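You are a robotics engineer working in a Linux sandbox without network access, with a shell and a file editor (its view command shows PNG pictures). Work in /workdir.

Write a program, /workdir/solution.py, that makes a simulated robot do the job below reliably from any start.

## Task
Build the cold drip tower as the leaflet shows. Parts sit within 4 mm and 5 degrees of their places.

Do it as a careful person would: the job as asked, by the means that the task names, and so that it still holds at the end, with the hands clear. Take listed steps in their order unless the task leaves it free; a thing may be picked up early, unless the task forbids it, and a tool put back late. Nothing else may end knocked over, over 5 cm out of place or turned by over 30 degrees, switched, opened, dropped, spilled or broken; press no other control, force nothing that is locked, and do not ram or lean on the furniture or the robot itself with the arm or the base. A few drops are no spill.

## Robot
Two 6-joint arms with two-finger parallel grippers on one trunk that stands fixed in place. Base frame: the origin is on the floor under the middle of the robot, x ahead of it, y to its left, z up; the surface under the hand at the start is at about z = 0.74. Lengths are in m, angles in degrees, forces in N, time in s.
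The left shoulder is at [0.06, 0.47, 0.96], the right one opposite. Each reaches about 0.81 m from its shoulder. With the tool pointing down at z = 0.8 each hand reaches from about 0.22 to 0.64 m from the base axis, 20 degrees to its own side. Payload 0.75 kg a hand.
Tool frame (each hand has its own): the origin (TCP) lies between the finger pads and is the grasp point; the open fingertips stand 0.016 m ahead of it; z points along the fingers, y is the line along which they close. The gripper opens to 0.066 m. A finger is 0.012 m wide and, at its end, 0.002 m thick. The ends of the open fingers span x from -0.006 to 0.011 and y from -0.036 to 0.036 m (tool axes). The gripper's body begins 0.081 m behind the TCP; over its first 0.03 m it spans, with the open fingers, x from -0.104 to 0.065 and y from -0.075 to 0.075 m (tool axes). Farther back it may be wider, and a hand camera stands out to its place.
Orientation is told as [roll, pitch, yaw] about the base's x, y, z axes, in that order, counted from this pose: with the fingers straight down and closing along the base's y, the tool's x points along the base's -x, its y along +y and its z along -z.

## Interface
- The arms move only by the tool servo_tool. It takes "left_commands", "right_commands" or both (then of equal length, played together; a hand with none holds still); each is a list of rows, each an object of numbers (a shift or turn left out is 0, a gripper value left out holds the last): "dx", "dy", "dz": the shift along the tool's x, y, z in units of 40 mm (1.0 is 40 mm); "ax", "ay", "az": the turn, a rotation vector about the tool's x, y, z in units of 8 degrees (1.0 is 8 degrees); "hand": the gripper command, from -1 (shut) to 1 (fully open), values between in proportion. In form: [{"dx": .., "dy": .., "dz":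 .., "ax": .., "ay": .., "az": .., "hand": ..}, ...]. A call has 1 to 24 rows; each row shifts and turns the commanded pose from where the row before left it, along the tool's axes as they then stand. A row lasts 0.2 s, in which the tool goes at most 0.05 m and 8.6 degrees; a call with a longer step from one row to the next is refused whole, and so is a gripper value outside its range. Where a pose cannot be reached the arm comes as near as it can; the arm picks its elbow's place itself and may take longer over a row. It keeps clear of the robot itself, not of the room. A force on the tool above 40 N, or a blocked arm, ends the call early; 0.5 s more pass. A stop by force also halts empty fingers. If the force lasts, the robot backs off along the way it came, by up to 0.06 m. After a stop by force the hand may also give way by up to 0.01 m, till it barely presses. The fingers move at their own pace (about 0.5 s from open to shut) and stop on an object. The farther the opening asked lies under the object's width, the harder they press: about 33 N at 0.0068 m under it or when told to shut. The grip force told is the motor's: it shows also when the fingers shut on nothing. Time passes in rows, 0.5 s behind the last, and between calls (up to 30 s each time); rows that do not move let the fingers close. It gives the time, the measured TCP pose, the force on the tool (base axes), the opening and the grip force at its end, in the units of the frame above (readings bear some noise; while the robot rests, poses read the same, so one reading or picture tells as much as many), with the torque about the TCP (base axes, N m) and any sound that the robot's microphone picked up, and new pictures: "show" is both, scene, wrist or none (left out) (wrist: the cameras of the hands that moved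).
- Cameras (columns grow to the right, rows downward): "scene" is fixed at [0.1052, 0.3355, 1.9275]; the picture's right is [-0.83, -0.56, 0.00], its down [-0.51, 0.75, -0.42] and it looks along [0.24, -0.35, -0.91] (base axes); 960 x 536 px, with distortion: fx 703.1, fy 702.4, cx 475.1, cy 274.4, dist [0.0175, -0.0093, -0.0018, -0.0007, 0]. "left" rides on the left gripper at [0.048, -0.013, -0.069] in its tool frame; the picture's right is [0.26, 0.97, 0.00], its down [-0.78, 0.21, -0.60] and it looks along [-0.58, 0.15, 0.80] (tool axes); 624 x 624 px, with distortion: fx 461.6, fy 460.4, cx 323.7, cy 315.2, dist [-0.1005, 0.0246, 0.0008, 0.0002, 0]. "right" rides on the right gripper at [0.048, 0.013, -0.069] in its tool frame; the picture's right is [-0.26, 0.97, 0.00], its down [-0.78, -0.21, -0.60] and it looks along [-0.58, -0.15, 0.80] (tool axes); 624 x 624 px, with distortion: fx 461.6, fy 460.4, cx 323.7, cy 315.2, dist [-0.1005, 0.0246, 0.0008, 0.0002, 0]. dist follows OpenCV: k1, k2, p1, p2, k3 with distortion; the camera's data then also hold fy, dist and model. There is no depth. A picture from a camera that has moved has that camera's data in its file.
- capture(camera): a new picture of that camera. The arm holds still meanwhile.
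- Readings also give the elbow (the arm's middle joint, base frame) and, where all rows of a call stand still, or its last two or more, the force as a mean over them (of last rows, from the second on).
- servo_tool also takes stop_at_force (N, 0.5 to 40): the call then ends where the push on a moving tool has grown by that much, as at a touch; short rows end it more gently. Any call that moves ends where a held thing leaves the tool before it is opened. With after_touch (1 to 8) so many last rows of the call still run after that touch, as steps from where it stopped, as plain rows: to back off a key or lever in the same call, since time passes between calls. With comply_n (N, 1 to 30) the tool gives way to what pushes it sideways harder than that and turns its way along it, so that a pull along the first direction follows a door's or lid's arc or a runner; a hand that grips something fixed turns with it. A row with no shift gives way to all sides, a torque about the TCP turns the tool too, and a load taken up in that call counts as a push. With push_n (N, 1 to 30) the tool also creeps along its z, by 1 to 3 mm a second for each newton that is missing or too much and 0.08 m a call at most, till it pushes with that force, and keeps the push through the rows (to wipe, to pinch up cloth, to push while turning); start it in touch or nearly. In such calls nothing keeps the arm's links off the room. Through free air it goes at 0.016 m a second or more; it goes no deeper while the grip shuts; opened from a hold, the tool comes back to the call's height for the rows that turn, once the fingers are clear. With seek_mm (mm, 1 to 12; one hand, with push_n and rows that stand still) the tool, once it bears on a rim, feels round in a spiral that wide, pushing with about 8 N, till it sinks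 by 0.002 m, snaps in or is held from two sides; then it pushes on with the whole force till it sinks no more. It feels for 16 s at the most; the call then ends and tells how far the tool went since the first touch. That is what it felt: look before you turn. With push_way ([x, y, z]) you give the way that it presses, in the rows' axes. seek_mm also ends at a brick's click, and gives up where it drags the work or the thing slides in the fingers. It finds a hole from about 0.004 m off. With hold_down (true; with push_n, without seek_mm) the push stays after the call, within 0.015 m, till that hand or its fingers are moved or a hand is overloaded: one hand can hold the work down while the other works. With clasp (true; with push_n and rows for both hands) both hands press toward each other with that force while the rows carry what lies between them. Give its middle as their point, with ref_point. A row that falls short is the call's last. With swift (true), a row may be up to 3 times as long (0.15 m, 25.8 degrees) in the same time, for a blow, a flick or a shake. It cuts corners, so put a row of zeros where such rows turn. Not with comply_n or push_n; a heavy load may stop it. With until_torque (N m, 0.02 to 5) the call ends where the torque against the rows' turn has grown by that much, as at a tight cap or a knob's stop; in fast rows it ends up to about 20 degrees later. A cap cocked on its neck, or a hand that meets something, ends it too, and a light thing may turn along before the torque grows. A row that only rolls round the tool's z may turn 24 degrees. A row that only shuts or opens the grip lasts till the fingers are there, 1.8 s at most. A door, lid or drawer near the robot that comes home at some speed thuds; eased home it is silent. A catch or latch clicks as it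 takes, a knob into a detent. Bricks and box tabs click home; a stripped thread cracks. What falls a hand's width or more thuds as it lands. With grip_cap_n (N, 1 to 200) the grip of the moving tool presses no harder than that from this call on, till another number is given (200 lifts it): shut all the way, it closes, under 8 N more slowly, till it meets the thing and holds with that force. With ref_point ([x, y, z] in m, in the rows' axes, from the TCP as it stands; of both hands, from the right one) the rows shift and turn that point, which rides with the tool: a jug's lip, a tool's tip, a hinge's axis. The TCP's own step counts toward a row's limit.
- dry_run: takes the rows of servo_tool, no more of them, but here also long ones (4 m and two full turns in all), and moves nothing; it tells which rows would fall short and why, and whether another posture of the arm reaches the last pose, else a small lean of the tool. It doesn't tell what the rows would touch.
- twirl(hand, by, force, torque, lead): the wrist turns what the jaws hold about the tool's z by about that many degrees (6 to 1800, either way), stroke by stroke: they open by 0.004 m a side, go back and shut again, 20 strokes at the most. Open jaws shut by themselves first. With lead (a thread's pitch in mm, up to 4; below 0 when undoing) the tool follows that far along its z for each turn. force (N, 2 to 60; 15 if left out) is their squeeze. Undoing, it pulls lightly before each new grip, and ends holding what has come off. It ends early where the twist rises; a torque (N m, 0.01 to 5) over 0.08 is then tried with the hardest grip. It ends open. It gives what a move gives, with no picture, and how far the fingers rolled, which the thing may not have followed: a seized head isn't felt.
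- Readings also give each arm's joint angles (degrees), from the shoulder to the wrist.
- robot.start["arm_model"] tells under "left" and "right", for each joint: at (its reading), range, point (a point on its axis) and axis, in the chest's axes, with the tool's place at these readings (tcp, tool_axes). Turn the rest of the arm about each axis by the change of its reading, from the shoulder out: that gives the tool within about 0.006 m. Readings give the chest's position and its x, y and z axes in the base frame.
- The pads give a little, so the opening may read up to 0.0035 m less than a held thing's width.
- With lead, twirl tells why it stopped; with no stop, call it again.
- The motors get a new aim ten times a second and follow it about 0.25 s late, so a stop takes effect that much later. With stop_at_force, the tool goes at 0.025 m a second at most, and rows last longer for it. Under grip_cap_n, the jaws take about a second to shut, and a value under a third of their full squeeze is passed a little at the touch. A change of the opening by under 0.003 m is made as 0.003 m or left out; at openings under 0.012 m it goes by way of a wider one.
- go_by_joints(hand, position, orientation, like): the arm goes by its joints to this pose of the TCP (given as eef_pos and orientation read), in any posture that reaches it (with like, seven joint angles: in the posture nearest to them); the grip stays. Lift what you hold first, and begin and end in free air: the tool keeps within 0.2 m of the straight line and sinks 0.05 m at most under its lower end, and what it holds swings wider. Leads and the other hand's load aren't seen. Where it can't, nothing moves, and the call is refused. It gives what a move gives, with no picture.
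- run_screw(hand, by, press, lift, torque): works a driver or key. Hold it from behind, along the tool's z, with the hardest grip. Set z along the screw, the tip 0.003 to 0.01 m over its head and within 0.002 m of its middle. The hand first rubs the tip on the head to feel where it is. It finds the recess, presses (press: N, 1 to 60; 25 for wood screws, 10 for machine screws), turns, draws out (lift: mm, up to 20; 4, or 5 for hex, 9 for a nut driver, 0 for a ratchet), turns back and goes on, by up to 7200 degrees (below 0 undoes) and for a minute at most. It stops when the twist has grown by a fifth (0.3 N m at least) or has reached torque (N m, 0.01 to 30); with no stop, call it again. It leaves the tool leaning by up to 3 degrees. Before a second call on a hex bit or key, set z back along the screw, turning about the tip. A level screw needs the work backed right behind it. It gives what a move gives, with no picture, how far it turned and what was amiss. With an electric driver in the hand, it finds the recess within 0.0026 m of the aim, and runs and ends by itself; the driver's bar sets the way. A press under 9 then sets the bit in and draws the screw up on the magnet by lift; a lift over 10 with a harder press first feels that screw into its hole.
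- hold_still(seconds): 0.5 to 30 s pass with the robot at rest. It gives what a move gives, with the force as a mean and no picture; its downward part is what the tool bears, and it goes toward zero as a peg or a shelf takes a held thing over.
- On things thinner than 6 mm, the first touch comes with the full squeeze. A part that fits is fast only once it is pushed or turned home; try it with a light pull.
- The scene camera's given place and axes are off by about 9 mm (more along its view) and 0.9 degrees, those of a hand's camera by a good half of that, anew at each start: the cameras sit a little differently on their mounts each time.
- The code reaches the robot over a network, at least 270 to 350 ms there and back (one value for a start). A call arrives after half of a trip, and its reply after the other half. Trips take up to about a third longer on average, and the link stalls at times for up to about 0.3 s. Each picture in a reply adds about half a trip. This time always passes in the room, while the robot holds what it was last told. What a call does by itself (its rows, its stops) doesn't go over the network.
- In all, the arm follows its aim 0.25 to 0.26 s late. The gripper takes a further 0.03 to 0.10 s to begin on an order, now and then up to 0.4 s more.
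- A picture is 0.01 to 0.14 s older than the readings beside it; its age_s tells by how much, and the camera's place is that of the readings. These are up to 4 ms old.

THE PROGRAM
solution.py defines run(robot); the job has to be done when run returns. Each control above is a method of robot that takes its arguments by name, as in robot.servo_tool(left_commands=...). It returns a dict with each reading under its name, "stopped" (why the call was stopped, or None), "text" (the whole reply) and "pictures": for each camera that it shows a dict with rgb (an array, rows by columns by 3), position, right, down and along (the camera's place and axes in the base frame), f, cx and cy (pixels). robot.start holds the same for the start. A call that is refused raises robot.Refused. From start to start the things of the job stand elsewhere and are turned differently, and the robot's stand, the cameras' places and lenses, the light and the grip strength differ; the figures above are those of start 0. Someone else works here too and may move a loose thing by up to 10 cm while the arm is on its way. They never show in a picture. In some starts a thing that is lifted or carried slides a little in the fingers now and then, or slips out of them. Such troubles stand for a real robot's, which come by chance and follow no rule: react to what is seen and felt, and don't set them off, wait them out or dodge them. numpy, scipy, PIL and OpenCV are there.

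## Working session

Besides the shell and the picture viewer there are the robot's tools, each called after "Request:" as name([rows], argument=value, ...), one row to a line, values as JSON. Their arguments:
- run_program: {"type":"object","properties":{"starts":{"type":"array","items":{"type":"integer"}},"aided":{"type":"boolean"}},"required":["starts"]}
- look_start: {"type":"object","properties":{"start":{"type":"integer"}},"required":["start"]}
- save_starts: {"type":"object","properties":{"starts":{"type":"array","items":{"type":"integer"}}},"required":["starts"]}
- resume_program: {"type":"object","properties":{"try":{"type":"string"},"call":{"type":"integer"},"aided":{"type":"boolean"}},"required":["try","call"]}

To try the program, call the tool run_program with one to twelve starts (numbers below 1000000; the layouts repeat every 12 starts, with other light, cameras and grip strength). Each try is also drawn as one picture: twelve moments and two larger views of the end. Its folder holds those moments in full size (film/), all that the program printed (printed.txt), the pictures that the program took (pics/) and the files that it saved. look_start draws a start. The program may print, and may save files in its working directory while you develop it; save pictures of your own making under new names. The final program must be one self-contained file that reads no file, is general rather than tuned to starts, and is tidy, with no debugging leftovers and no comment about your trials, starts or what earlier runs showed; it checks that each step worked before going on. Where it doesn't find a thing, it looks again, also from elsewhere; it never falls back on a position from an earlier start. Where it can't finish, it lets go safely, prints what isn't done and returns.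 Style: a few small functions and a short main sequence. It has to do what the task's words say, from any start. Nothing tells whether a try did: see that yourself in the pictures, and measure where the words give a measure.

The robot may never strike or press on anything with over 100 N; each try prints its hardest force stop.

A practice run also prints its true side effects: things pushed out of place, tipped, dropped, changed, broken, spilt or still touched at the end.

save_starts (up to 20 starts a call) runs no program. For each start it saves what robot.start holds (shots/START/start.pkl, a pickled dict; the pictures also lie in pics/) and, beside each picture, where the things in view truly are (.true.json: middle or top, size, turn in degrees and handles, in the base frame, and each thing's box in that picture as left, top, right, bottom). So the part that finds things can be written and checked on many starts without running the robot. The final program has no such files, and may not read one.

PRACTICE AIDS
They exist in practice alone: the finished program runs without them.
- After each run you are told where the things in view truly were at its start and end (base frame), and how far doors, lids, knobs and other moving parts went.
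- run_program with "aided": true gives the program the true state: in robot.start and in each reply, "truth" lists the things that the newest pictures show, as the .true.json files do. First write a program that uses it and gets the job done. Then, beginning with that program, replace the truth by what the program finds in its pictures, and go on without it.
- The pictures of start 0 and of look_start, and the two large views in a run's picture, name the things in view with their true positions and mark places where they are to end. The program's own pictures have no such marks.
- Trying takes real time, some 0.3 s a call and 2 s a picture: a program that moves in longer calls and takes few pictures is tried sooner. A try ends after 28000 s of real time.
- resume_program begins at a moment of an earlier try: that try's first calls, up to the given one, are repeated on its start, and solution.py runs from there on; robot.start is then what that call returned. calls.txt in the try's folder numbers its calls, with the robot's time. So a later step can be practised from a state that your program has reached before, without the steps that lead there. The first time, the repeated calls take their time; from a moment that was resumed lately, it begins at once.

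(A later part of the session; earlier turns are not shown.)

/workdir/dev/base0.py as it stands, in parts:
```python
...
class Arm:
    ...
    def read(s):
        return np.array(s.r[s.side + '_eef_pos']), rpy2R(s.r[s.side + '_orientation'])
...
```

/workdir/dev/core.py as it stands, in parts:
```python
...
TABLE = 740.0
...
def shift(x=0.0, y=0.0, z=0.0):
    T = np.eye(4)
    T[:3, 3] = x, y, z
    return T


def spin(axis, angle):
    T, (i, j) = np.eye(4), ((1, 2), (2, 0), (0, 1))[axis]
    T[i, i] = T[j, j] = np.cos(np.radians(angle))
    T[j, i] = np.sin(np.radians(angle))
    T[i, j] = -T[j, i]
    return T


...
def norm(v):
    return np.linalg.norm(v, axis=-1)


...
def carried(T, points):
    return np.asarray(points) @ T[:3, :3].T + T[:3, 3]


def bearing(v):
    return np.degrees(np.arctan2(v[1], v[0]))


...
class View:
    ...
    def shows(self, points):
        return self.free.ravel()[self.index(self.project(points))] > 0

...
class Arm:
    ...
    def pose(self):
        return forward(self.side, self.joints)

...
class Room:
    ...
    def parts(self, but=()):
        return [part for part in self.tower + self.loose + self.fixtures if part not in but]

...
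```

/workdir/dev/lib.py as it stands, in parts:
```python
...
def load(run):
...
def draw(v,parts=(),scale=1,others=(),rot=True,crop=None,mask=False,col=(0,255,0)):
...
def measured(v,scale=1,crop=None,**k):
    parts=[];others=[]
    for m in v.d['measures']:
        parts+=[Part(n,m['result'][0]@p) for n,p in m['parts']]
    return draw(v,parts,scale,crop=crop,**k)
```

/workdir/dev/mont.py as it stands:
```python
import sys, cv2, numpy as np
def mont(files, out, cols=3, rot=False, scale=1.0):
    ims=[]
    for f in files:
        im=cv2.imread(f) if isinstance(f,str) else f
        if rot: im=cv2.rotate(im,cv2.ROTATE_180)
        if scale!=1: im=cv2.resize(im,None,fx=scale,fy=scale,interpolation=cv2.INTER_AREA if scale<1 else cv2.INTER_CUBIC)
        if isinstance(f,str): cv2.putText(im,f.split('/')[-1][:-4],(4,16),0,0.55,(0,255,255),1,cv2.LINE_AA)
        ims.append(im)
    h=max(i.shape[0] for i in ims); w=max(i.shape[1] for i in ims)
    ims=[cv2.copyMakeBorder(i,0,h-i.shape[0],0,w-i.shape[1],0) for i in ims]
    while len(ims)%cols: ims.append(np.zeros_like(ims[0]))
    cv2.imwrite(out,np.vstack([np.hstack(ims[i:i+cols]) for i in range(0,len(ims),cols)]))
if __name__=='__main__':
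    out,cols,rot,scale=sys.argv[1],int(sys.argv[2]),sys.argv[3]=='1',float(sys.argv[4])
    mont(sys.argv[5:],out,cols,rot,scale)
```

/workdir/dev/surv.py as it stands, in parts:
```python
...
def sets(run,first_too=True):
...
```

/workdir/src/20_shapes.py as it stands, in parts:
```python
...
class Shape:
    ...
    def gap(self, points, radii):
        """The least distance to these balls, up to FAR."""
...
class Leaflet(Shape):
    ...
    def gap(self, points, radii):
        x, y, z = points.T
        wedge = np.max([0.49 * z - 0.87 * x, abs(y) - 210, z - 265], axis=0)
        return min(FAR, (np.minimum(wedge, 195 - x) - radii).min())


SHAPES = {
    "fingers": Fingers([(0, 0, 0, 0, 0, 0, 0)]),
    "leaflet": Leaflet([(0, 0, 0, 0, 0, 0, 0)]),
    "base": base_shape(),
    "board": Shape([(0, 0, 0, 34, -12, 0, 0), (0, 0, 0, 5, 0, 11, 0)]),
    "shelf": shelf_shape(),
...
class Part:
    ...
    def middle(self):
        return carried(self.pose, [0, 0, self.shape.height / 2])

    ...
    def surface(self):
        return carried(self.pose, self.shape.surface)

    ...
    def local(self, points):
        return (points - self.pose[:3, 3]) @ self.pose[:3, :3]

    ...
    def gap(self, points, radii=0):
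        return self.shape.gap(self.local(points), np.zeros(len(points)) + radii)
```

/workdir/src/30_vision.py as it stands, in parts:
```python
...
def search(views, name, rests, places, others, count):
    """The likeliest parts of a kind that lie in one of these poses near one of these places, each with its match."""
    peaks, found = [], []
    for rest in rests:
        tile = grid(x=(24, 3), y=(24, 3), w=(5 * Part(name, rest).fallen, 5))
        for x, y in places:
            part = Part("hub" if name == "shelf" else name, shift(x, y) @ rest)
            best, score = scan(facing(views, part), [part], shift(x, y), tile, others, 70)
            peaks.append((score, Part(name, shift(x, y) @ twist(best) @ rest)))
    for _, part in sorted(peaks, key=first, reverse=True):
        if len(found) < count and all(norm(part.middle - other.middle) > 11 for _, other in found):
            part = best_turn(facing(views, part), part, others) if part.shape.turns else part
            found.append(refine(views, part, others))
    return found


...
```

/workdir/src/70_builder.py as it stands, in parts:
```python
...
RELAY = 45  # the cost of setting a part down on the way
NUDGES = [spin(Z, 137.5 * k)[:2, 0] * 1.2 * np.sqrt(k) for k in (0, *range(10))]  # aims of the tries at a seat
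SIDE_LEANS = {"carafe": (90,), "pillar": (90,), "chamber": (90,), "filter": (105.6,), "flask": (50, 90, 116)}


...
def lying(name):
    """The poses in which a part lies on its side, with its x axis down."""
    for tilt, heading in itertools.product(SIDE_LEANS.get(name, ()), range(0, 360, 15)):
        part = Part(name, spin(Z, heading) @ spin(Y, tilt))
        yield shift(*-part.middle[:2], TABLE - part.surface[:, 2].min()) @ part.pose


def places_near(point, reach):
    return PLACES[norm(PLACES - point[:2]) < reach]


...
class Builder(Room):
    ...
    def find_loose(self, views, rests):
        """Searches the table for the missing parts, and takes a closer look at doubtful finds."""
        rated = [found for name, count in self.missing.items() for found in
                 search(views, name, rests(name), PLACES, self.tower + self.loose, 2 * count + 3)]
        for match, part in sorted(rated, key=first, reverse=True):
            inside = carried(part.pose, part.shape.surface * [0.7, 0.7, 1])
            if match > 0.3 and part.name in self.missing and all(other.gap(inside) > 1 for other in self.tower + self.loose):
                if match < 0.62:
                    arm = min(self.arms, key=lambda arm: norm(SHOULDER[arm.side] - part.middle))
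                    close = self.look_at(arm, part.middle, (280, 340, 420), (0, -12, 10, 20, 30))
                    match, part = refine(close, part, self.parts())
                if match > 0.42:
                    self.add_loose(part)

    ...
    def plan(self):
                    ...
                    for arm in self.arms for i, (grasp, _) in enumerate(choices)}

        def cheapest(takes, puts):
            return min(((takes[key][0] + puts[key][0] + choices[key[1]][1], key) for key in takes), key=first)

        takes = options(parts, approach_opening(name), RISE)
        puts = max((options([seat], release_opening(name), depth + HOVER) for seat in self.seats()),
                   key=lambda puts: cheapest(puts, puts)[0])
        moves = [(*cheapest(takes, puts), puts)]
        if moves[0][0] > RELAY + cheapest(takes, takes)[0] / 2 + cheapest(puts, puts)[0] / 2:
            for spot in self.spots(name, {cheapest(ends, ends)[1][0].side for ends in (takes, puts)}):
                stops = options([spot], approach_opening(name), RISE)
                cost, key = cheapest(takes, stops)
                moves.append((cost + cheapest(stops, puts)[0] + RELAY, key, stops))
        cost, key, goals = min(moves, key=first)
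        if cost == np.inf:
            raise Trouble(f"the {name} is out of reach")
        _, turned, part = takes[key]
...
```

```bash
cd /workdir/dev && cat > ly2.py <<'E'
from lib import *
arms,V,calls=load('015_start22')
for nm in ('water flask','walnut pillar'):
    seen=set()
    for v in V:
        for t in v.truth or []:
            if t['name']==nm and t['tilt']>10:
                k=(tuple(t['centre']),t['tilt'],t['yaw'])
                if k not in seen: seen.add(k); print(v.number,v.tag,t)
ids=[v.number for v in V if v.tag=='take' and not any(m['who']=='measure_load' for m in v.d['measures']) and v.d['measures'][0]['parts'][0][0]=='flask']
print(ids)
ims=[measured(V[i]) for i in ids[2:4]]
V2=load('015_start28')[1]
print({(tuple(t['centre']),t['tilt']) for v in V2 for t in v.truth or [] if t['name']=='water flask'})
c=np.array([422,-92,783.]); w=min((v for v in V2[60:] if v.shows(c[None])[0] and v.tag=='look_at'),key=lambda v:norm(v.camera[:3,3]-c))
ims.append(draw(w,crop=(c,156),scale=2))
mont(ims,'/workdir/v/a.png',3)
E
python3 ly2.py 2>&1 | cut -c1-230 | head -20
```

```text
28 take {'name': 'water flask', 'centre': [0.278, -0.146, 0.783], 'size': [0.088, 0.086, 0.09], 'yaw': 138.0, 'tilt': 54, 'foot_top_z': [0.707, 0.859]}
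31 look_at {'name': 'walnut pillar', 'centre': [0.415, 0.154, 0.751], 'size': [0.022, 0.021, 0.126], 'yaw': -60.0, 'tilt': 90, 'foot_top_z': [0.74, 0.762]}
145 take {'name': 'walnut pillar', 'centre': [0.415, 0.154, 0.786], 'size': [0.022, 0.021, 0.126], 'yaw': -66.0, 'tilt': 90, 'foot_top_z': [0.775, 0.797]}
[25, 26, 155, 169, 184, 197, 224, 237, 238]
{((0.531, -0.205, 0.816), 1), ((0.422, -0.092, 0.783), 54), ((0.533, -0.203, 0.785), 0), ((0.422, -0.09, 0.783), 54)}
```

View /workdir/v/a.png

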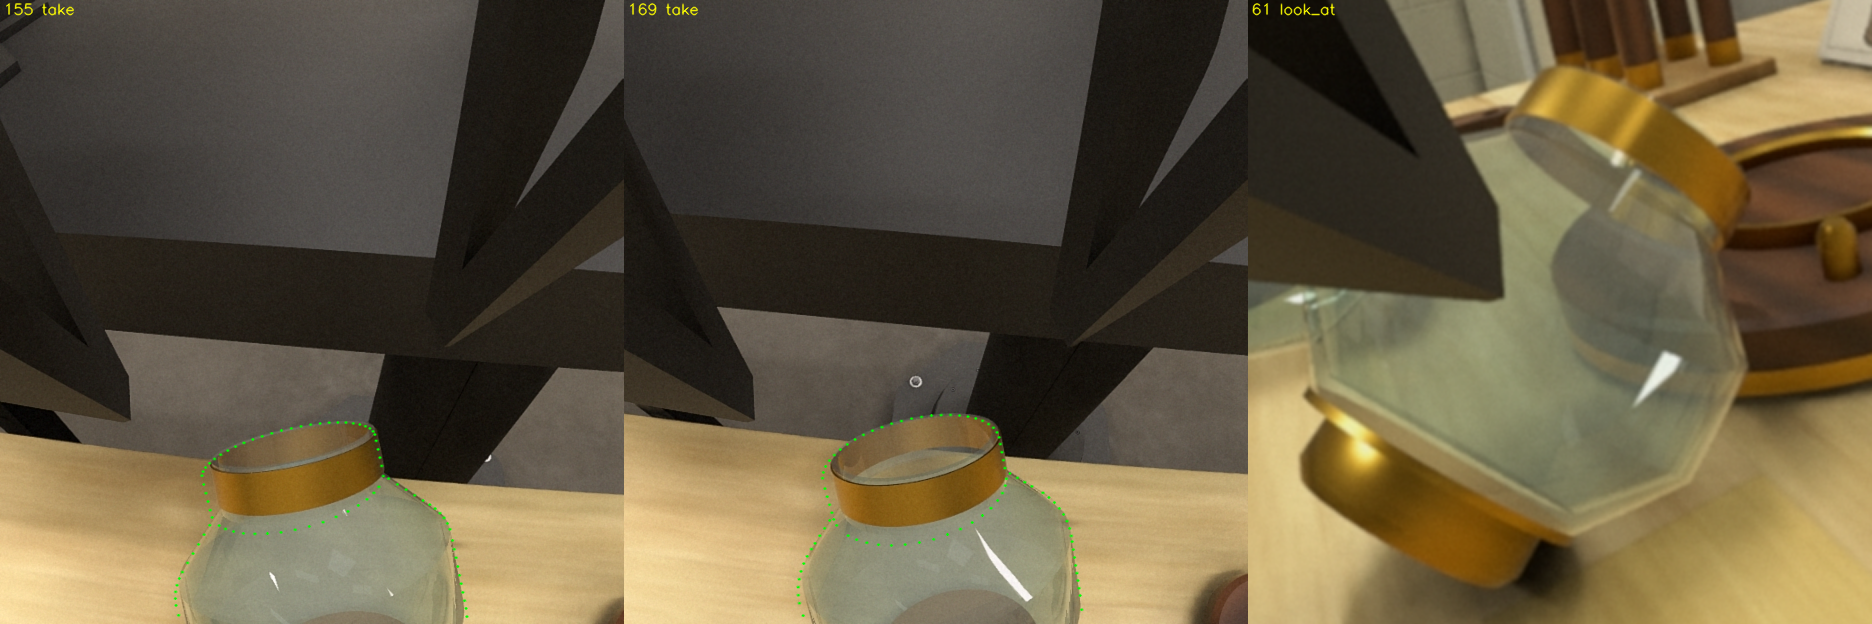

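```bash
cd /workdir && cat > dev/ed.py <<'E'
def edit(p, pairs):
    p='/workdir/'+p; t=open(p).read()
    for a,b in pairs:
        assert t.count(a)==1,(p,a,t.count(a))
        t=t.replace(a,b)
    open(p,'w').write(t)
E
cd dev && python3 - <<'E'
from ed import edit
edit('src/70_builder.py',[
('''SIDE_LEANS = {"carafe": (90,), "pillar": (90,), "chamber": (90,), "filter": (105.6,), "flask": (50, 90, 116)}
''','''# How a fallen part lies: the lean of its axis and the height of its middle.
FALLEN = {"carafe": (90, 38), "pillar": (90, 11), "chamber": (90, 29), "filter": (105, 15), "flask": (54, 43)}
'''),
('''    for tilt, heading in itertools.product(SIDE_LEANS.get(name, ()), range(0, 360, 15)):
        part = Part(name, spin(Z, heading) @ spin(Y, tilt))
        yield shift(*-part.middle[:2], TABLE - part.surface[:, 2].min()) @ part.pose
''','''    for heading in range(0, 360, 15) if name in FALLEN else ():
        tilt, height = FALLEN[name]
        yield shift(z=TABLE + height) @ spin(Z, heading) @ spin(Y, tilt) @ shift(z=-SHAPES[name].height / 2)
'''),
('''            inside = carried(part.pose, part.shape.surface * [0.7, 0.7, 1])
            if match > 0.3 and part.name in self.missing and all(other.gap(inside) > 1 for other in self.tower + self.loose):
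''','''            if match > 0.3 and part.name in self.missing and part.clear_of(self.tower + self.loose):
'''),
])
edit('src/20_shapes.py',[('''        return self.shape.gap(self.local(points), np.zeros(len(points)) + radii)
''','''        return self.shape.gap(self.local(points), np.zeros(len(points)) + radii)

    def clear_of(self, others):
        core = carried(self.pose, self.shape.surface * [0.7, 0.7, 1])
        return all(other.gap(core) > 1 for other in others)
''')])
edit('src/30_vision.py',[("for _, other in found):\n","for _, other in found) and part.clear_of(others):\n")])
edit('dev/dry.py',[("SIDE_LEANS","FALLEN")])
E
python3 build.py dev/spy.py 2>/dev/null || (cd .. && python3 dev/build.py dev/spy.py); cd /workdir/dev; cat > ly3.py <<'E'
from surv import *
import cProfile,pstats
S=sets('015_start22')
print([(s[0][0].number,len(s[0])) for s in S])
views,P=S[1]
others=[p for p,t in P if t<10]
for name in sys.argv[1:]:
    t0=time.process_time()
    pr=cProfile.Profile(); pr.enable()
    F=search(views,name,lying(name),places_near([415,154] if name=='pillar' else [300,-130],130),others,5)
    pr.disable()
    print(name,time.process_time()-t0,[(round(m,2),p.middle.round(),round(bearing(p.pose[:,2]))) for m,p in F])
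pstats.Stats(pr).sort_stats('tottime').print_stats(8)
E
OMP_NUM_THREADS=1 python3 ly3.py flask pillar 2>&1 | cut -c1-330 | grep -v '^$'
```

```text
[(0, 19), (31, 12), (43, 12), (55, 12), (130, 12), (156, 12), (170, 12), (185, 12), (198, 12), (210, 12), (225, 12)]
flask 10.059425216 [(np.float64(0.67), array([ 278., -146.,  783.]), -160), (np.float64(0.18), array([ 223., -156.,  783.]), -176), (np.float64(0.23), array([349., -76., 783.]), -174), (np.float64(0.24), array([ 294., -159.,  783.]), -109), (np.float64(0.2), array([ 225., -210.,  783.]), -85)]
pillar 20.686053992999998 [(np.float64(0.83), array([416., 157., 751.]), -150), (np.float64(0.66), array([437., 169., 751.]), 30), (np.float64(0.5), array([390., 141., 751.]), -150), (np.float64(0.25), array([489., 200., 751.]), 31), (np.float64(0.23), array([442., 156., 751.]), 30)]
         6178515 function calls in 20.645 seconds
   Ordered by: internal time
   List reduced from 200 to 8 due to restriction <8>
   ncalls  tottime  percall  cumtime  percall filename:lineno(function)
     3715    2.028    0.001    6.051    0.002 /workdir/dev/core.py:438(response)
   263666    2.003    0.000    2.003    0.000 {method 'reduce' of 'numpy.ufunc' objects}
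    10801    1.336    0.000    2.014    0.000 /workdir/dev/core.py:392(index)
     3847    1.268    0.000    4.921    0.001 /workdir/dev/core.py:173(edges)
    11334    1.071    0.000    3.199    0.000 /workdir/dev/core.py:332(hides)
    22402    1.061    0.000    1.484    0.000 /workdir/dev/core.py:383(project)
    42676    0.952    0.000    1.815    0.000 /workdir/dev/core.py:192(gap)
```

```bash
cd /workdir/dev && python3 - <<'E'
from ed import edit
edit('src/70_builder.py',[
("        moves = [(*cheapest(takes, puts), puts)]\n        if moves[0][0] > RELAY",
 "        cost, key = cheapest(takes, puts)\n        moves = [(cost + 10 * RELAY * parts[0].fallen, key, puts)]  # a fallen part had better be stood up first\n        if moves[0][0] > RELAY"),
("2 * count + 3)]","2 * count + 5)]"),
])
edit('src/30_vision.py',[("all(norm(part.middle - other.middle) > 11 for _, other in found) and part.clear_of(others):",
 "part.clear_of(others) and all(norm(other.local(part.pose[:3, 3])) > 11 for _, other in found):")])
E
cd .. && python3 dev/build.py dev/spy.py && sed -n '/^def search/,/^def refine/p' src/30_vision.py
```

```text
def search(views, name, rests, places, others, count):
    """The likeliest parts of a kind that lie in one of these poses near one of these places, each with its match."""
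    peaks, found = [], []
    for rest in rests:
        tile = grid(x=(24, 3), y=(24, 3), w=(5 * Part(name, rest).fallen, 5))
        for x, y in places:
            part = Part("hub" if name == "shelf" else name, shift(x, y) @ rest)
            best, score = scan(facing(views, part), [part], shift(x, y), tile, others, 70)
            peaks.append((score, Part(name, shift(x, y) @ twist(best) @ rest)))
    for _, part in sorted(peaks, key=first, reverse=True):
        if len(found) < count and part.clear_of(others) and all(norm(other.local(part.pose[:3, 3])) > 11 for _, other in found):
            part = best_turn(facing(views, part), part, others) if part.shape.turns else part
            found.append(refine(views, part, others))
    return found


def refine(views, part, others, spread=(4, 4, 0.01, 0.01, 0.01, 4)):
```

Request:
run_program(starts=[30,31,32,33,34,35,36,37,38,39], aided=true)

```text
start 30: the program ran to its end; ended at 1130 s after 557 calls; force stops 0; side effects: none; picture: runs/016_start30/film.png
truly, at the start (base frame, m): tower base middle [0.422, -0.074, 0.758], turned -98.0 degrees; walnut pillar middle [0.503, 0.286, 0.815], turned 96.0 degrees; walnut pillar middle [0.509, 0.231, 0.815], turned 96.0 degrees; walnut pillar middle [0.515, 0.175, 0.815], turned 96.0 degrees; walnut pillar middle [0.558, 0.293, 0.815], turned 96.0 degrees; walnut pillar middle [0.565, 0.237, 0.815], turned 96.0 degrees; walnut pillar middle [0.571, 0.181, 0.815], turned 96.0 degrees; walnut shelf middle [0.389, 0.109, 0.746], turned -90.0 degrees; walnut shelf middle [0.35, 0.288, 0.746], turned 32.0 degrees; glass carafe middle [0.405, -0.425, 0.782], turned -1.0 degrees; grounds chamber middle [0.381, -0.305, 0.778], turned -172.0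 degrees; white filter middle [0.498, -0.369, 0.774], turned -36.0 degrees; water flask middle [0.511, -0.238, 0.785], turned -16.0 degrees; flask lid middle [0.643, -0.343, 0.755], turned -116.0 degrees
truly, at the end (base frame, m): tower base middle [0.422, -0.074, 0.758], turned -98.0 degrees; walnut pillar middle [0.382, -0.125, 0.825], turned 78.0 degrees; walnut pillar middle [0.527, 0.12, 0.751], turned -112.0 degrees; walnut pillar middle [0.515, 0.175, 0.815], turned 97.0 degrees; walnut pillar middle [0.485, -0.083, 0.825], turned 89.0 degrees; walnut pillar middle [0.564, 0.237, 0.815], turned 97.0 degrees; walnut pillar middle [0.571, 0.181, 0.815], turned 97.0 degrees; walnut shelf middle [0.438, -0.076, 0.866], turned -98.0 degrees; walnut shelf middle [0.35, 0.288, 0.746], turned 32.0 degrees; glass carafe middle [0.422, -0.075, 0.804], turned 36.0 degrees; grounds chamber middle [0.381, -0.305, 0.778], turned -172.0 degrees; white filter middle [0.498, -0.369, 0.774], turned -36.0 degrees; water flask middle [0.511, -0.238, 0.785], turned -16.0 degrees; flask lid middle [0.643, -0.343, 0.755], turned -116.0 degrees; roast sign middle [0.495, -0.665, 0.813], turned 0.0 degrees; black-labelled bean jar middle [0.415, -0.745, 0.775], turned -90.0 degrees
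Setback: the left arm can't reach there.
Setback: the shelf is not where it was.
Setback: the left arm can't reach there.
Setback: the left arm can't reach there.
Setback: the shelf is not where it was.
Setback: the shelf is not where it was.
Setback: the shelf is not where it was.
Not built in: shelf, chamber, filter, pillar, pillar, pillar, shelf, flask, lid

start 31: the program ran to its end; ended at 1122 s after 588 calls; force stops 0; side effects: none; picture: runs/016_start31/film.png
truly, at the start (base frame, m): tower base middle [0.464, 0.02, 0.758], turned -108.0 degrees; walnut pillar middle [0.493, 0.338, 0.815], turned 105.0 degrees; walnut pillar middle [0.507, 0.283, 0.815], turned 105.0 degrees; walnut pillar middle [0.521, 0.229, 0.815], turned 105.0 degrees; walnut pillar middle [0.547, 0.352, 0.815], turned 105.0 degrees; walnut pillar middle [0.561, 0.297, 0.815], turned 105.0 degrees; walnut pillar middle [0.575, 0.243, 0.815], turned 105.0 degrees; walnut shelf middle [0.356, 0.215, 0.746], turned -90.0 degrees; walnut shelf middle [0.325, 0.366, 0.746], turned 178.0 degrees; glass carafe middle [0.303, -0.017, 0.782], turned -2.0 degrees; grounds chamber middle [0.284, -0.156, 0.778], turned 71.0 degrees; white filter middle [0.41, -0.169, 0.774], turned -30.0 degrees; water flask middle [0.482, -0.29, 0.785], turned -5.0 degrees; flask lid middle [0.611, -0.258, 0.755], turned -116.0 degrees; tower leaflet middle [0.718, 0.06, 0.873], turned -90.0 degrees
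truly, at the end (base frame, m): tower base middle [0.464, 0.02, 0.758], turned -108.0 degrees; walnut pillar middle [0.525, 0.001, 0.825], turned 101.0 degrees; walnut pillar middle [0.417, -0.023, 0.825], turned 85.0 degrees; walnut pillar middle [0.45, 0.082, 0.825], turned 87.0 degrees; walnut pillar middle [0.417, -0.023, 0.937], turned 72.0 degrees; walnut pillar middle [0.45, 0.082, 0.937], turned 75.0 degrees; walnut pillar middle [0.525, 0.0, 0.937], turned 28.0 degrees; walnut shelf middle [0.48, 0.015, 0.868], turned -108.0 degrees; walnut shelf middle [0.461, 0.035, 0.98], turned 12.0 degrees; glass carafe middle [0.464, 0.021, 0.804], turned 10.0 degrees; grounds chamber middle [0.464, 0.019, 0.9], turned -6.0 degrees; white filter middle [0.466, 0.02, 0.914], turned -47.0 degrees; water flask middle [0.464, 0.018, 1.019], turned 112.0 degrees; flask lid middle [0.465, 0.018, 1.072], turned -43.0 degrees; roast sign middle [0.495, -0.565, 0.813], turned 0.0 degrees; black-labelled bean jar middle [0.415, -0.645, 0.775], turned -90.0 degrees
truly, parts that move: light switch rocker turns from -7 (shut) to 7 (open) degrees: 7 at the start, 7 to 7 on the way, 7 at the end
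Setback: the pillar does not go in.
The tower is built.

start 32: the program ran to its end; ended at 1418 s after 655 calls; force stops 0; side effects: none; picture: runs/016_start32/film.png
truly, at the start (base frame, m): tower base middle [0.499, 0.026, 0.758], turned -104.0 degrees; walnut pillar middle [0.498, 0.405, 0.815], turned 73.0 degrees; walnut pillar middle [0.482, 0.351, 0.815], turned 73.0 degrees; walnut pillar middle [0.466, 0.297, 0.815], turned 73.0 degrees; walnut pillar middle [0.552, 0.389, 0.815], turned 73.0 degrees; walnut pillar middle [0.536, 0.335, 0.815], turned 73.0 degrees; walnut pillar middle [0.52, 0.281, 0.815], turned 73.0 degrees; walnut shelf middle [0.343, 0.231, 0.746], turned -85.0 degrees; walnut shelf middle [0.326, 0.403, 0.746], turned 9.0 degrees; glass carafe middle [0.396, -0.279, 0.782], turned 20.0 degrees; grounds chamber middle [0.3, -0.313, 0.778], turned 84.0 degrees; white filter middle [0.371, -0.123, 0.774], turned 22.0 degrees; water flask middle [0.312, -0.014, 0.785], turned 108.0 degrees; flask lid middle [0.573, -0.261, 0.755], turned 75.0 degrees; peg board middle [0.509, 0.343, 0.751], turned -107.0 degrees; tower leaflet middle [0.717, 0.022, 0.873], turned -90.0 degrees
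truly, at the end (base frame, m): tower base middle [0.499, 0.026, 0.758], turned -104.0 degrees; walnut pillar middle [0.454, -0.02, 0.825], turned 80.0 degrees; walnut pillar middle [0.481, 0.088, 0.825], turned 60.0 degrees; walnut pillar middle [0.481, 0.088, 0.937], turned 45.0 degrees; walnut pillar middle [0.455, -0.02, 0.937], turned 30.0 degrees; walnut shelf middle [0.494, 0.041, 0.98], turned 16.0 degrees; walnut shelf middle [0.494, 0.042, 0.868], turned 16.0 degrees; glass carafe middle [0.498, 0.027, 0.804], turned -67.0 degrees; grounds chamber middle [0.498, 0.026, 0.9], turned -170.0 degrees; white filter middle [0.498, 0.025, 0.914], turned -66.0 degrees; water flask middle [0.498, 0.025, 1.019], turned 154.0 degrees; flask lid middle [0.498, 0.026, 1.072], turned 47.0 degrees; roast sign middle [0.495, -0.565, 0.813], turned 0.0 degrees; black-labelled bean jar middle [0.415, -0.645, 0.775], turned -90.0 degrees; sign holder middle [0.495, -0.565, 0.751], turned 0.0 degrees; green-labelled bean jar middle [0.495, -0.645, 0.775], turned -90.0 degrees
Setback: the pictures of the base disagree.
Setback: the pictures of the base disagree.
Setback: the shelf is not where it was.
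The tower is built.

start 33: the program ran to its end; ended at 1072 s after 545 calls; force stops 0; side effects: none; picture: runs/016_start33/film.png
truly, at the start (base frame, m): tower base middle [0.5, -0.008, 0.758], turned -94.0 degrees; walnut pillar middle [0.574, 0.306, 0.815], turned 91.0 degrees; walnut pillar middle [0.575, 0.25, 0.815], turned 91.0 degrees; walnut pillar middle [0.577, 0.194, 0.815], turned 91.0 degrees; walnut pillar middle [0.63, 0.307, 0.815], turned 91.0 degrees; walnut pillar middle [0.631, 0.251, 0.815], turned 91.0 degrees; walnut pillar middle [0.633, 0.195, 0.815], turned 91.0 degrees; walnut shelf middle [0.368, 0.176, 0.746], turned -99.0 degrees; walnut shelf middle [0.422, 0.369, 0.746], turned 31.0 degrees; glass carafe middle [0.323, -0.142, 0.782], turned -11.0 degrees; grounds chamber middle [0.312, -0.039, 0.778], turned 5.0 degrees; white filter middle [0.654, -0.279, 0.774], turned 33.0 degrees; water flask middle [0.461, -0.186, 0.785], turned 46.0 degrees; flask lid middle [0.419, -0.345, 0.755], turned 16.0 degrees; peg board middle [0.603, 0.251, 0.751], turned -89.0 degrees; tower leaflet middle [0.776, 0.065, 0.873], turned -90.0 degrees
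truly, at the end (base frame, m): tower base middle [0.5, -0.008, 0.758], turned -94.0 degrees; walnut pillar middle [0.564, -0.013, 0.825], turned 82.0 degrees; walnut pillar middle [0.565, -0.013, 0.937], turned -2.0 degrees; walnut pillar middle [0.472, 0.049, 0.825], turned 87.0 degrees; walnut pillar middle [0.465, -0.061, 0.825], turned 57.0 degrees; walnut pillar middle [0.465, -0.061, 0.937], turned 73.0 degrees; walnut pillar middle [0.472, 0.049, 0.937], turned 73.0 degrees; walnut shelf middle [0.516, -0.009, 0.868], turned -93.0 degrees; walnut shelf middle [0.517, -0.009, 0.98], turned -94.0 degrees; glass carafe middle [0.501, -0.008, 0.804], turned -14.0 degrees; grounds chamber middle [0.5, -0.008, 0.9], turned 31.0 degrees; white filter middle [0.501, -0.007, 0.914], turned 56.0 degrees; water flask middle [0.501, -0.008, 1.019], turned 118.0 degrees; flask lid middle [0.5, -0.008, 1.072], turned 115.0 degrees; roast sign middle [0.545, -0.615, 0.813], turned 0.0 degrees; black-labelled bean jar middle [0.465, -0.695, 0.775], turned -90.0 degrees
truly, parts that move: light switch rocker turns from -7 (shut) to 7 (open) degrees: 7 at the start, 7 to 7 on the way, 7 at the end
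Setback: the pictures of the base disagree.
The tower is built.

start 34: the program ran to its end; ended at 1096 s after 566 calls; force stops 0; side effects: none; picture: runs/016_start34/film.png
truly, at the start (base frame, m): tower base middle [0.473, 0.031, 0.758], turned -96.0 degrees; walnut pillar middle [0.493, 0.399, 0.815], turned 90.0 degrees; walnut pillar middle [0.494, 0.343, 0.815], turned 90.0 degrees; walnut pillar middle [0.494, 0.287, 0.815], turned 90.0 degrees; walnut pillar middle [0.549, 0.4, 0.815], turned 90.0 degrees; walnut pillar middle [0.55, 0.344, 0.815], turned 90.0 degrees; walnut pillar middle [0.55, 0.288, 0.815], turned 90.0 degrees; walnut shelf middle [0.373, 0.223, 0.746], turned -85.0 degrees; walnut shelf middle [0.337, 0.398, 0.746], turned -162.0 degrees; glass carafe middle [0.303, -0.18, 0.782], turned 91.0 degrees; grounds chamber middle [0.409, -0.289, 0.778], turned 155.0 degrees; white filter middle [0.315, -0.3, 0.774], turned -174.0 degrees; water flask middle [0.437, -0.165, 0.785], turned 5.0 degrees; flask lid middle [0.299, -0.01, 0.755], turned 124.0 degrees; peg board middle [0.522, 0.344, 0.751], turned -90.0 degrees; tower leaflet middle [0.709, 0.06, 0.873], turned -93.0 degrees
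truly, at the end (base frame, m): tower base middle [0.473, 0.031, 0.758], turned -96.0 degrees; walnut pillar middle [0.436, -0.02, 0.825], turned 69.0 degrees; walnut pillar middle [0.435, -0.021, 0.937], turned 54.0 degrees; walnut pillar middle [0.536, 0.024, 0.937], turned 84.0 degrees; walnut pillar middle [0.448, 0.09, 0.937], turned 54.0 degrees; walnut pillar middle [0.447, 0.09, 0.825], turned 84.0 degrees; walnut shelf middle [0.489, 0.029, 0.868], turned -96.0 degrees; walnut shelf middle [0.467, 0.046, 0.98], turned 24.0 degrees; glass carafe middle [0.473, 0.032, 0.804], turned 54.0 degrees; grounds chamber middle [0.473, 0.031, 0.9], turned 118.0 degrees; white filter middle [0.473, 0.032, 0.914], turned 125.0 degrees; water flask middle [0.473, 0.031, 1.019], turned -77.0 degrees; flask lid middle [0.472, 0.031, 1.072], turned 177.0 degrees; roast sign middle [0.495, -0.565, 0.813], turned 0.0 degrees; black-labelled bean jar middle [0.415, -0.645, 0.775], turned -90.0 degrees; sign holder middle [0.495, -0.565, 0.751], turned 0.0 degrees
Setback: the pillar does not go in.
The tower is built.

start 35: the program ran to its end; ended at 1537 s after 831 calls; force stops 0; side effects: none; picture: runs/016_start35/film.png
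truly, at the start (base frame, m): tower base middle [0.449, -0.112, 0.758], turned -92.0 degrees; walnut pillar middle [0.498, 0.192, 0.815], turned 93.0 degrees; walnut pillar middle [0.501, 0.136, 0.815], turned 93.0 degrees; walnut pillar middle [0.503, 0.08, 0.815], turned 93.0 degrees; walnut pillar middle [0.554, 0.195, 0.815], turned 93.0 degrees; walnut pillar middle [0.557, 0.139, 0.815], turned 93.0 degrees; walnut pillar middle [0.559, 0.083, 0.815], turned 93.0 degrees; walnut shelf middle [0.354, 0.072, 0.746], turned -90.0 degrees; walnut shelf middle [0.362, 0.256, 0.746], turned -121.0 degrees; glass carafe middle [0.299, -0.286, 0.782], turned -151.0 degrees; grounds chamber middle [0.286, -0.388, 0.778], turned 82.0 degrees; white filter middle [0.466, -0.475, 0.774], turned 106.0 degrees; water flask middle [0.522, -0.317, 0.785], turned -64.0 degrees; flask lid middle [0.71, -0.427, 0.755], turned 132.0 degrees; tower leaflet middle [0.703, -0.114, 0.873], turned -92.0 degrees; door lever middle [0.764, 0.611, 1.021], turned to -0.0 degrees (shut 0.0, open 40.0)
truly, at the end (base frame, m): tower base middle [0.449, -0.112, 0.758], turned -92.0 degrees; walnut pillar middle [0.419, -0.055, 0.825], turned 63.0 degrees; walnut pillar middle [0.415, -0.167, 0.825], turned 46.0 degrees; walnut pillar middle [0.513, -0.114, 0.825], turned 48.0 degrees; walnut pillar middle [0.513, -0.114, 0.937], turned 61.0 degrees; walnut pillar middle [0.415, -0.166, 0.937], turned 18.0 degrees; walnut pillar middle [0.419, -0.055, 0.937], turned 45.0 degrees; walnut shelf middle [0.465, -0.113, 0.868], turned -92.0 degrees; walnut shelf middle [0.465, -0.113, 0.98], turned -92.0 degrees; glass carafe middle [0.45, -0.112, 0.804], turned -138.0 degrees; grounds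 chamber middle [0.448, -0.112, 0.9], turned 110.0 degrees; white filter middle [0.448, -0.111, 0.914], turned 151.0 degrees; water flask middle [0.45, -0.112, 1.019], turned -35.0 degrees; flask lid middle [0.449, -0.112, 1.071], turned 175.0 degrees; roast sign middle [0.495, -0.715, 0.813], turned 0.0 degrees; sign holder middle [0.495, -0.715, 0.751], turned 0.0 degrees
truly, parts that move: door lever turns from 0 (shut) to 40 (open) degrees: -0 at the start, -0 to -0 on the way, -0 at the end
Setback: the filter is not where it was.
Setback: the pillar does not go in.
Setback: the pillar does not go in.
The tower is built.

start 36: the program ran to its end; ended at 1670 s after 863 calls; force stops 0; side effects: none; picture: runs/016_start36/film.png
truly, at the start (base frame, m): tower base middle [0.539, -0.124, 0.758], turned -87.0 degrees; walnut pillar middle [0.529, 0.209, 0.815], turned 90.0 degrees; walnut pillar middle [0.529, 0.153, 0.815], turned 90.0 degrees; walnut pillar middle [0.529, 0.097, 0.815], turned 90.0 degrees; walnut pillar middle [0.585, 0.209, 0.815], turned 90.0 degrees; walnut pillar middle [0.585, 0.153, 0.815], turned 90.0 degrees; walnut pillar middle [0.585, 0.097, 0.815], turned 90.0 degrees; walnut shelf middle [0.423, 0.058, 0.746], turned -90.0 degrees; walnut shelf middle [0.417, 0.22, 0.746], turned -96.0 degrees; glass carafe middle [0.359, -0.215, 0.782], turned 69.0 degrees; grounds chamber middle [0.678, -0.412, 0.778], turned -134.0 degrees; white filter middle [0.456, -0.286, 0.774], turned -9.0 degrees; water flask middle [0.575, -0.275, 0.785], turned 90.0 degrees; flask lid middle [0.505, -0.438, 0.755], turned -12.0 degrees
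truly, at the end (base frame, m): tower base middle [0.539, -0.124, 0.758], turned -87.0 degrees; walnut pillar middle [0.503, -0.07, 0.825], turned 35.0 degrees; walnut pillar middle [0.603, -0.12, 0.825], turned 31.0 degrees; walnut pillar middle [0.51, -0.181, 0.825], turned 148.0 degrees; walnut pillar middle [0.602, -0.12, 0.937], turned 48.0 degrees; walnut pillar middle [0.503, -0.07, 0.937], turned 95.0 degrees; walnut pillar middle [0.509, -0.181, 0.937], turned 34.0 degrees; walnut shelf middle [0.555, -0.122, 0.868], turned -87.0 degrees; walnut shelf middle [0.554, -0.122, 0.98], turned -87.0 degrees; glass carafe middle [0.539, -0.123, 0.804], turned 43.0 degrees; grounds chamber middle [0.538, -0.124, 0.9], turned -100.0 degrees; white filter middle [0.539, -0.124, 0.914], turned -6.0 degrees; water flask middle [0.538, -0.122, 1.019], turned 110.0 degrees; flask lid middle [0.537, -0.122, 1.071], turned -18.0 degrees; roast sign middle [0.545, -0.715, 0.813], turned 0.0 degrees; sign holder middle [0.545, -0.715, 0.751], turned 0.0 degrees
truly, parts that move: door lever turns from 0 (shut) to 40 (open) degrees: -0 at the start, -0 to -0 on the way, -0 at the end
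Setback: the pictures of the base disagree.
Setback: not to be seen: shelf.
Setback: the left arm can't reach there.
The tower is built.

start 37: the program ran to its end; ended at 1446 s after 700 calls; force stops 1, the hardest at 47 N; side effects: none; picture: runs/016_start37/film.png
truly, at the start (base frame, m): tower base middle [0.405, -0.064, 0.758], turned -94.0 degrees; walnut pillar middle [0.391, 0.287, 0.815], turned 86.0 degrees; walnut pillar middle [0.387, 0.231, 0.815], turned 86.0 degrees; walnut pillar middle [0.383, 0.175, 0.815], turned 86.0 degrees; walnut pillar middle [0.447, 0.282, 0.815], turned 86.0 degrees; walnut pillar middle [0.443, 0.227, 0.815], turned 86.0 degrees; walnut pillar middle [0.438, 0.171, 0.815], turned 86.0 degrees; walnut shelf middle [0.27, 0.119, 0.746], turned -91.0 degrees; walnut shelf middle [0.248, 0.294, 0.746], turned -30.0 degrees; glass carafe middle [0.225, -0.265, 0.782], turned -79.0 degrees; grounds chamber middle [0.21, -0.038, 0.778], turned 33.0 degrees; white filter middle [0.339, -0.369, 0.774], turned 124.0 degrees; water flask middle [0.431, -0.244, 0.785], turned 28.0 degrees; flask lid middle [0.518, -0.402, 0.755], turned -158.0 degrees; roast sign middle [0.395, -0.665, 0.813], turned 0.0 degrees; sign holder middle [0.395, -0.665, 0.751], turned 0.0 degrees
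truly, at the end (base frame, m): tower base middle [0.405, -0.064, 0.758], turned -94.0 degrees; walnut pillar middle [0.37, -0.118, 0.825], turned 83.0 degrees; walnut pillar middle [0.377, -0.007, 0.825], turned 94.0 degrees; walnut pillar middle [0.24, 0.048, 0.803], turned 14.0 degrees; walnut pillar middle [0.469, -0.068, 0.825], turned 103.0 degrees; walnut pillar middle [0.37, -0.117, 0.937], turned 125.0 degrees; walnut pillar middle [0.469, -0.068, 0.937], turned 137.0 degrees; walnut shelf middle [0.398, -0.049, 0.868], turned 26.0 degrees; walnut shelf middle [0.248, 0.294, 0.746], turned -30.0 degrees; glass carafe middle [0.405, -0.065, 0.804], turned -19.0 degrees; grounds chamber middle [0.405, -0.064, 0.9], turned -92.0 degrees; white filter middle [0.406, -0.063, 0.914], turned 164.0 degrees; water flask middle [0.431, -0.244, 0.785], turned 28.0 degrees; flask lid middle [0.518, -0.402, 0.755], turned -158.0 degrees; roast sign middle [0.395, -0.665, 0.813], turned 0.0 degrees; sign holder middle [0.395, -0.665, 0.751], turned 0.0 degrees
truly, parts that move: light switch rocker turns from -7 (shut) to 7 (open) degrees: 7 at the start, 7 to 7 on the way, 7 at the end; door lever turns from 0 (shut) to 40 (open) degrees: -0 at the start, -0 to -0 on the way, -0 at the end
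Setback: the left arm can't reach there.
Setback: the pillar is not where it was.
Setback: the left arm stopped: stopped in row 12 (left hand): the force on the tool passed its limit at 47 N (the readings are from after the stop); the commanded pose is now the measured one.
Setback: the tower is not where it was.
Setback: the tower is not where it was.
Setback: the tower is not where it was.
Setback: the tower is not where it was.
Not built in: pillar, shelf, flask, lid

start 38: the program ran to its end; ended at 1702 s after 752 calls; force stops 1, the hardest at 40 N; side effects: none; picture: runs/016_start38/film.png
truly, at the start (base frame, m): tower base middle [0.47, -0.183, 0.758], turned -72.0 degrees; walnut pillar middle [0.517, 0.155, 0.815], turned 88.0 degrees; walnut pillar middle [0.516, 0.099, 0.815], turned 88.0 degrees; walnut pillar middle [0.514, 0.043, 0.815], turned 88.0 degrees; walnut pillar middle [0.573, 0.154, 0.815], turned 88.0 degrees; walnut pillar middle [0.572, 0.098, 0.815], turned 88.0 degrees; walnut pillar middle [0.57, 0.042, 0.815], turned 88.0 degrees; walnut shelf middle [0.388, 0.023, 0.746], turned -81.0 degrees; walnut shelf middle [0.363, 0.204, 0.746], turned -72.0 degrees; glass carafe middle [0.296, -0.221, 0.782], turned 101.0 degrees; grounds chamber middle [0.315, -0.126, 0.778], turned 98.0 degrees; white filter middle [0.445, -0.524, 0.774], turned -59.0 degrees; water flask middle [0.383, -0.368, 0.785], turned -175.0 degrees; flask lid middle [0.511, -0.409, 0.755], turned -83.0 degrees; tower leaflet middle [0.715, -0.206, 0.873], turned -90.0 degrees; door lever middle [0.764, 0.561, 1.021], turned to -0.0 degrees (shut 0.0, open 40.0)
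truly, at the end (base frame, m): tower base middle [0.47, -0.183, 0.758], turned -72.0 degrees; walnut pillar middle [0.457, -0.245, 0.825], turned 30.0 degrees; walnut pillar middle [0.362, 0.207, 0.763], turned 45.0 degrees; walnut pillar middle [0.423, -0.14, 0.825], turned 46.0 degrees; walnut pillar middle [0.531, -0.163, 0.825], turned 32.0 degrees; walnut pillar middle [0.422, -0.14, 0.937], turned 93.0 degrees; walnut pillar middle [0.457, -0.245, 0.937], turned 46.0 degrees; walnut shelf middle [0.486, -0.178, 0.868], turned -72.0 degrees; walnut shelf middle [0.363, 0.204, 0.746], turned -72.0 degrees; glass carafe middle [0.471, -0.182, 0.804], turned 90.0 degrees; grounds chamber middle [0.47, -0.183, 0.9], turned 71.0 degrees; white filter middle [0.47, -0.183, 0.914], turned -11.0 degrees; water flask middle [0.383, -0.368, 0.785], turned -175.0 degrees; flask lid middle [0.511, -0.409, 0.755], turned -83.0 degrees; roast sign middle [0.495, -0.765, 0.813], turned 0.0 degrees; door lever middle [0.764, 0.561, 1.021], turned to -0.0 degrees (shut 0.0, open 40.0)
truly, parts that move: door lever turns from 0 (shut) to 40 (open) degrees: -0 at the start, -0 to -0 on the way, -0 at the end; light switch rocker turns from -7 (shut) to 7 (open) degrees: 7 at the start, 7 to 7 on the way, 7 at the end
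Setback: the left arm stopped: stopped in row 1 (left hand): the force on the tool passed its limit at 40 N (the readings are from after the stop); the commanded pose is now the measured one.
Setback: the pillar is not where it was.
Setback: not to be seen: pillar.
Setback: no pillar is to be seen.
Setback: the pillar is not where it was.
Setback: not to be seen: pillar.
Setback: no pillar is to be seen.
Setback: no pillar is to be seen.
Setback: no pillar is to be seen.
Setback: no pillar is to be seen.
Not built in: pillar, shelf, flask, lid

start 39: the program ran to its end; ended at 897 s after 442 calls; force stops 0; side effects: none; picture: runs/016_start39/film.png
truly, at the start (base frame, m): tower base middle [0.484, 0.028, 0.758], turned -72.0 degrees; walnut pillar middle [0.528, 0.307, 0.815], turned 87.0 degrees; walnut pillar middle [0.525, 0.251, 0.815], turned 87.0 degrees; walnut pillar middle [0.522, 0.195, 0.815], turned 87.0 degrees; walnut pillar middle [0.584, 0.304, 0.815], turned 87.0 degrees; walnut pillar middle [0.581, 0.249, 0.815], turned 87.0 degrees; walnut pillar middle [0.578, 0.193, 0.815], turned 87.0 degrees; walnut shelf middle [0.347, 0.235, 0.746], turned -103.0 degrees; walnut shelf middle [0.335, 0.422, 0.746], turned -70.0 degrees; glass carafe middle [0.319, -0.096, 0.782], turned 3.0 degrees; grounds chamber middle [0.304, -0.286, 0.778], turned -31.0 degrees; white filter middle [0.3, 0.048, 0.774], turned -41.0 degrees; water flask middle [0.565, -0.305, 0.785], turned -178.0 degrees; flask lid middle [0.464, -0.246, 0.755], turned -54.0 degrees; door lever middle [0.764, 0.761, 1.021], turned to -0.0 degrees (shut 0.0, open 40.0)
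truly, at the end (base frame, m): tower base middle [0.484, 0.028, 0.758], turned -72.0 degrees; walnut pillar middle [0.545, 0.048, 0.825], turned 89.0 degrees; walnut pillar middle [0.437, 0.071, 0.825], turned 89.0 degrees; walnut pillar middle [0.545, 0.047, 0.937], turned 75.0 degrees; walnut pillar middle [0.471, -0.035, 0.825], turned 60.0 degrees; walnut pillar middle [0.471, -0.034, 0.937], turned 74.0 degrees; walnut pillar middle [0.437, 0.071, 0.937], turned 75.0 degrees; walnut shelf middle [0.481, 0.012, 0.868], turned 168.0 degrees; walnut shelf middle [0.481, 0.012, 0.98], turned 168.0 degrees; glass carafe middle [0.484, 0.029, 0.804], turned 20.0 degrees; grounds chamber middle [0.484, 0.029, 0.9], turned -119.0 degrees; white filter middle [0.483, 0.029, 0.914], turned -53.0 degrees; water flask middle [0.485, 0.028, 1.019], turned -70.0 degrees; flask lid middle [0.484, 0.028, 1.072], turned -126.0 degrees; roast sign middle [0.495, -0.565, 0.813], turned 0.0 degrees; black-labelled bean jar middle [0.415, -0.645, 0.775], turned -90.0 degrees
truly, parts that move: door lever turns from 0 (shut) to 40 (open) degrees: -0 at the start, -0 to -0 on the way, -0 at the end; light switch rocker turns from -7 (shut) to 7 (open) degrees: 7 at the start, 7 to 7 on the way, 7 at the end
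The tower is built.
```

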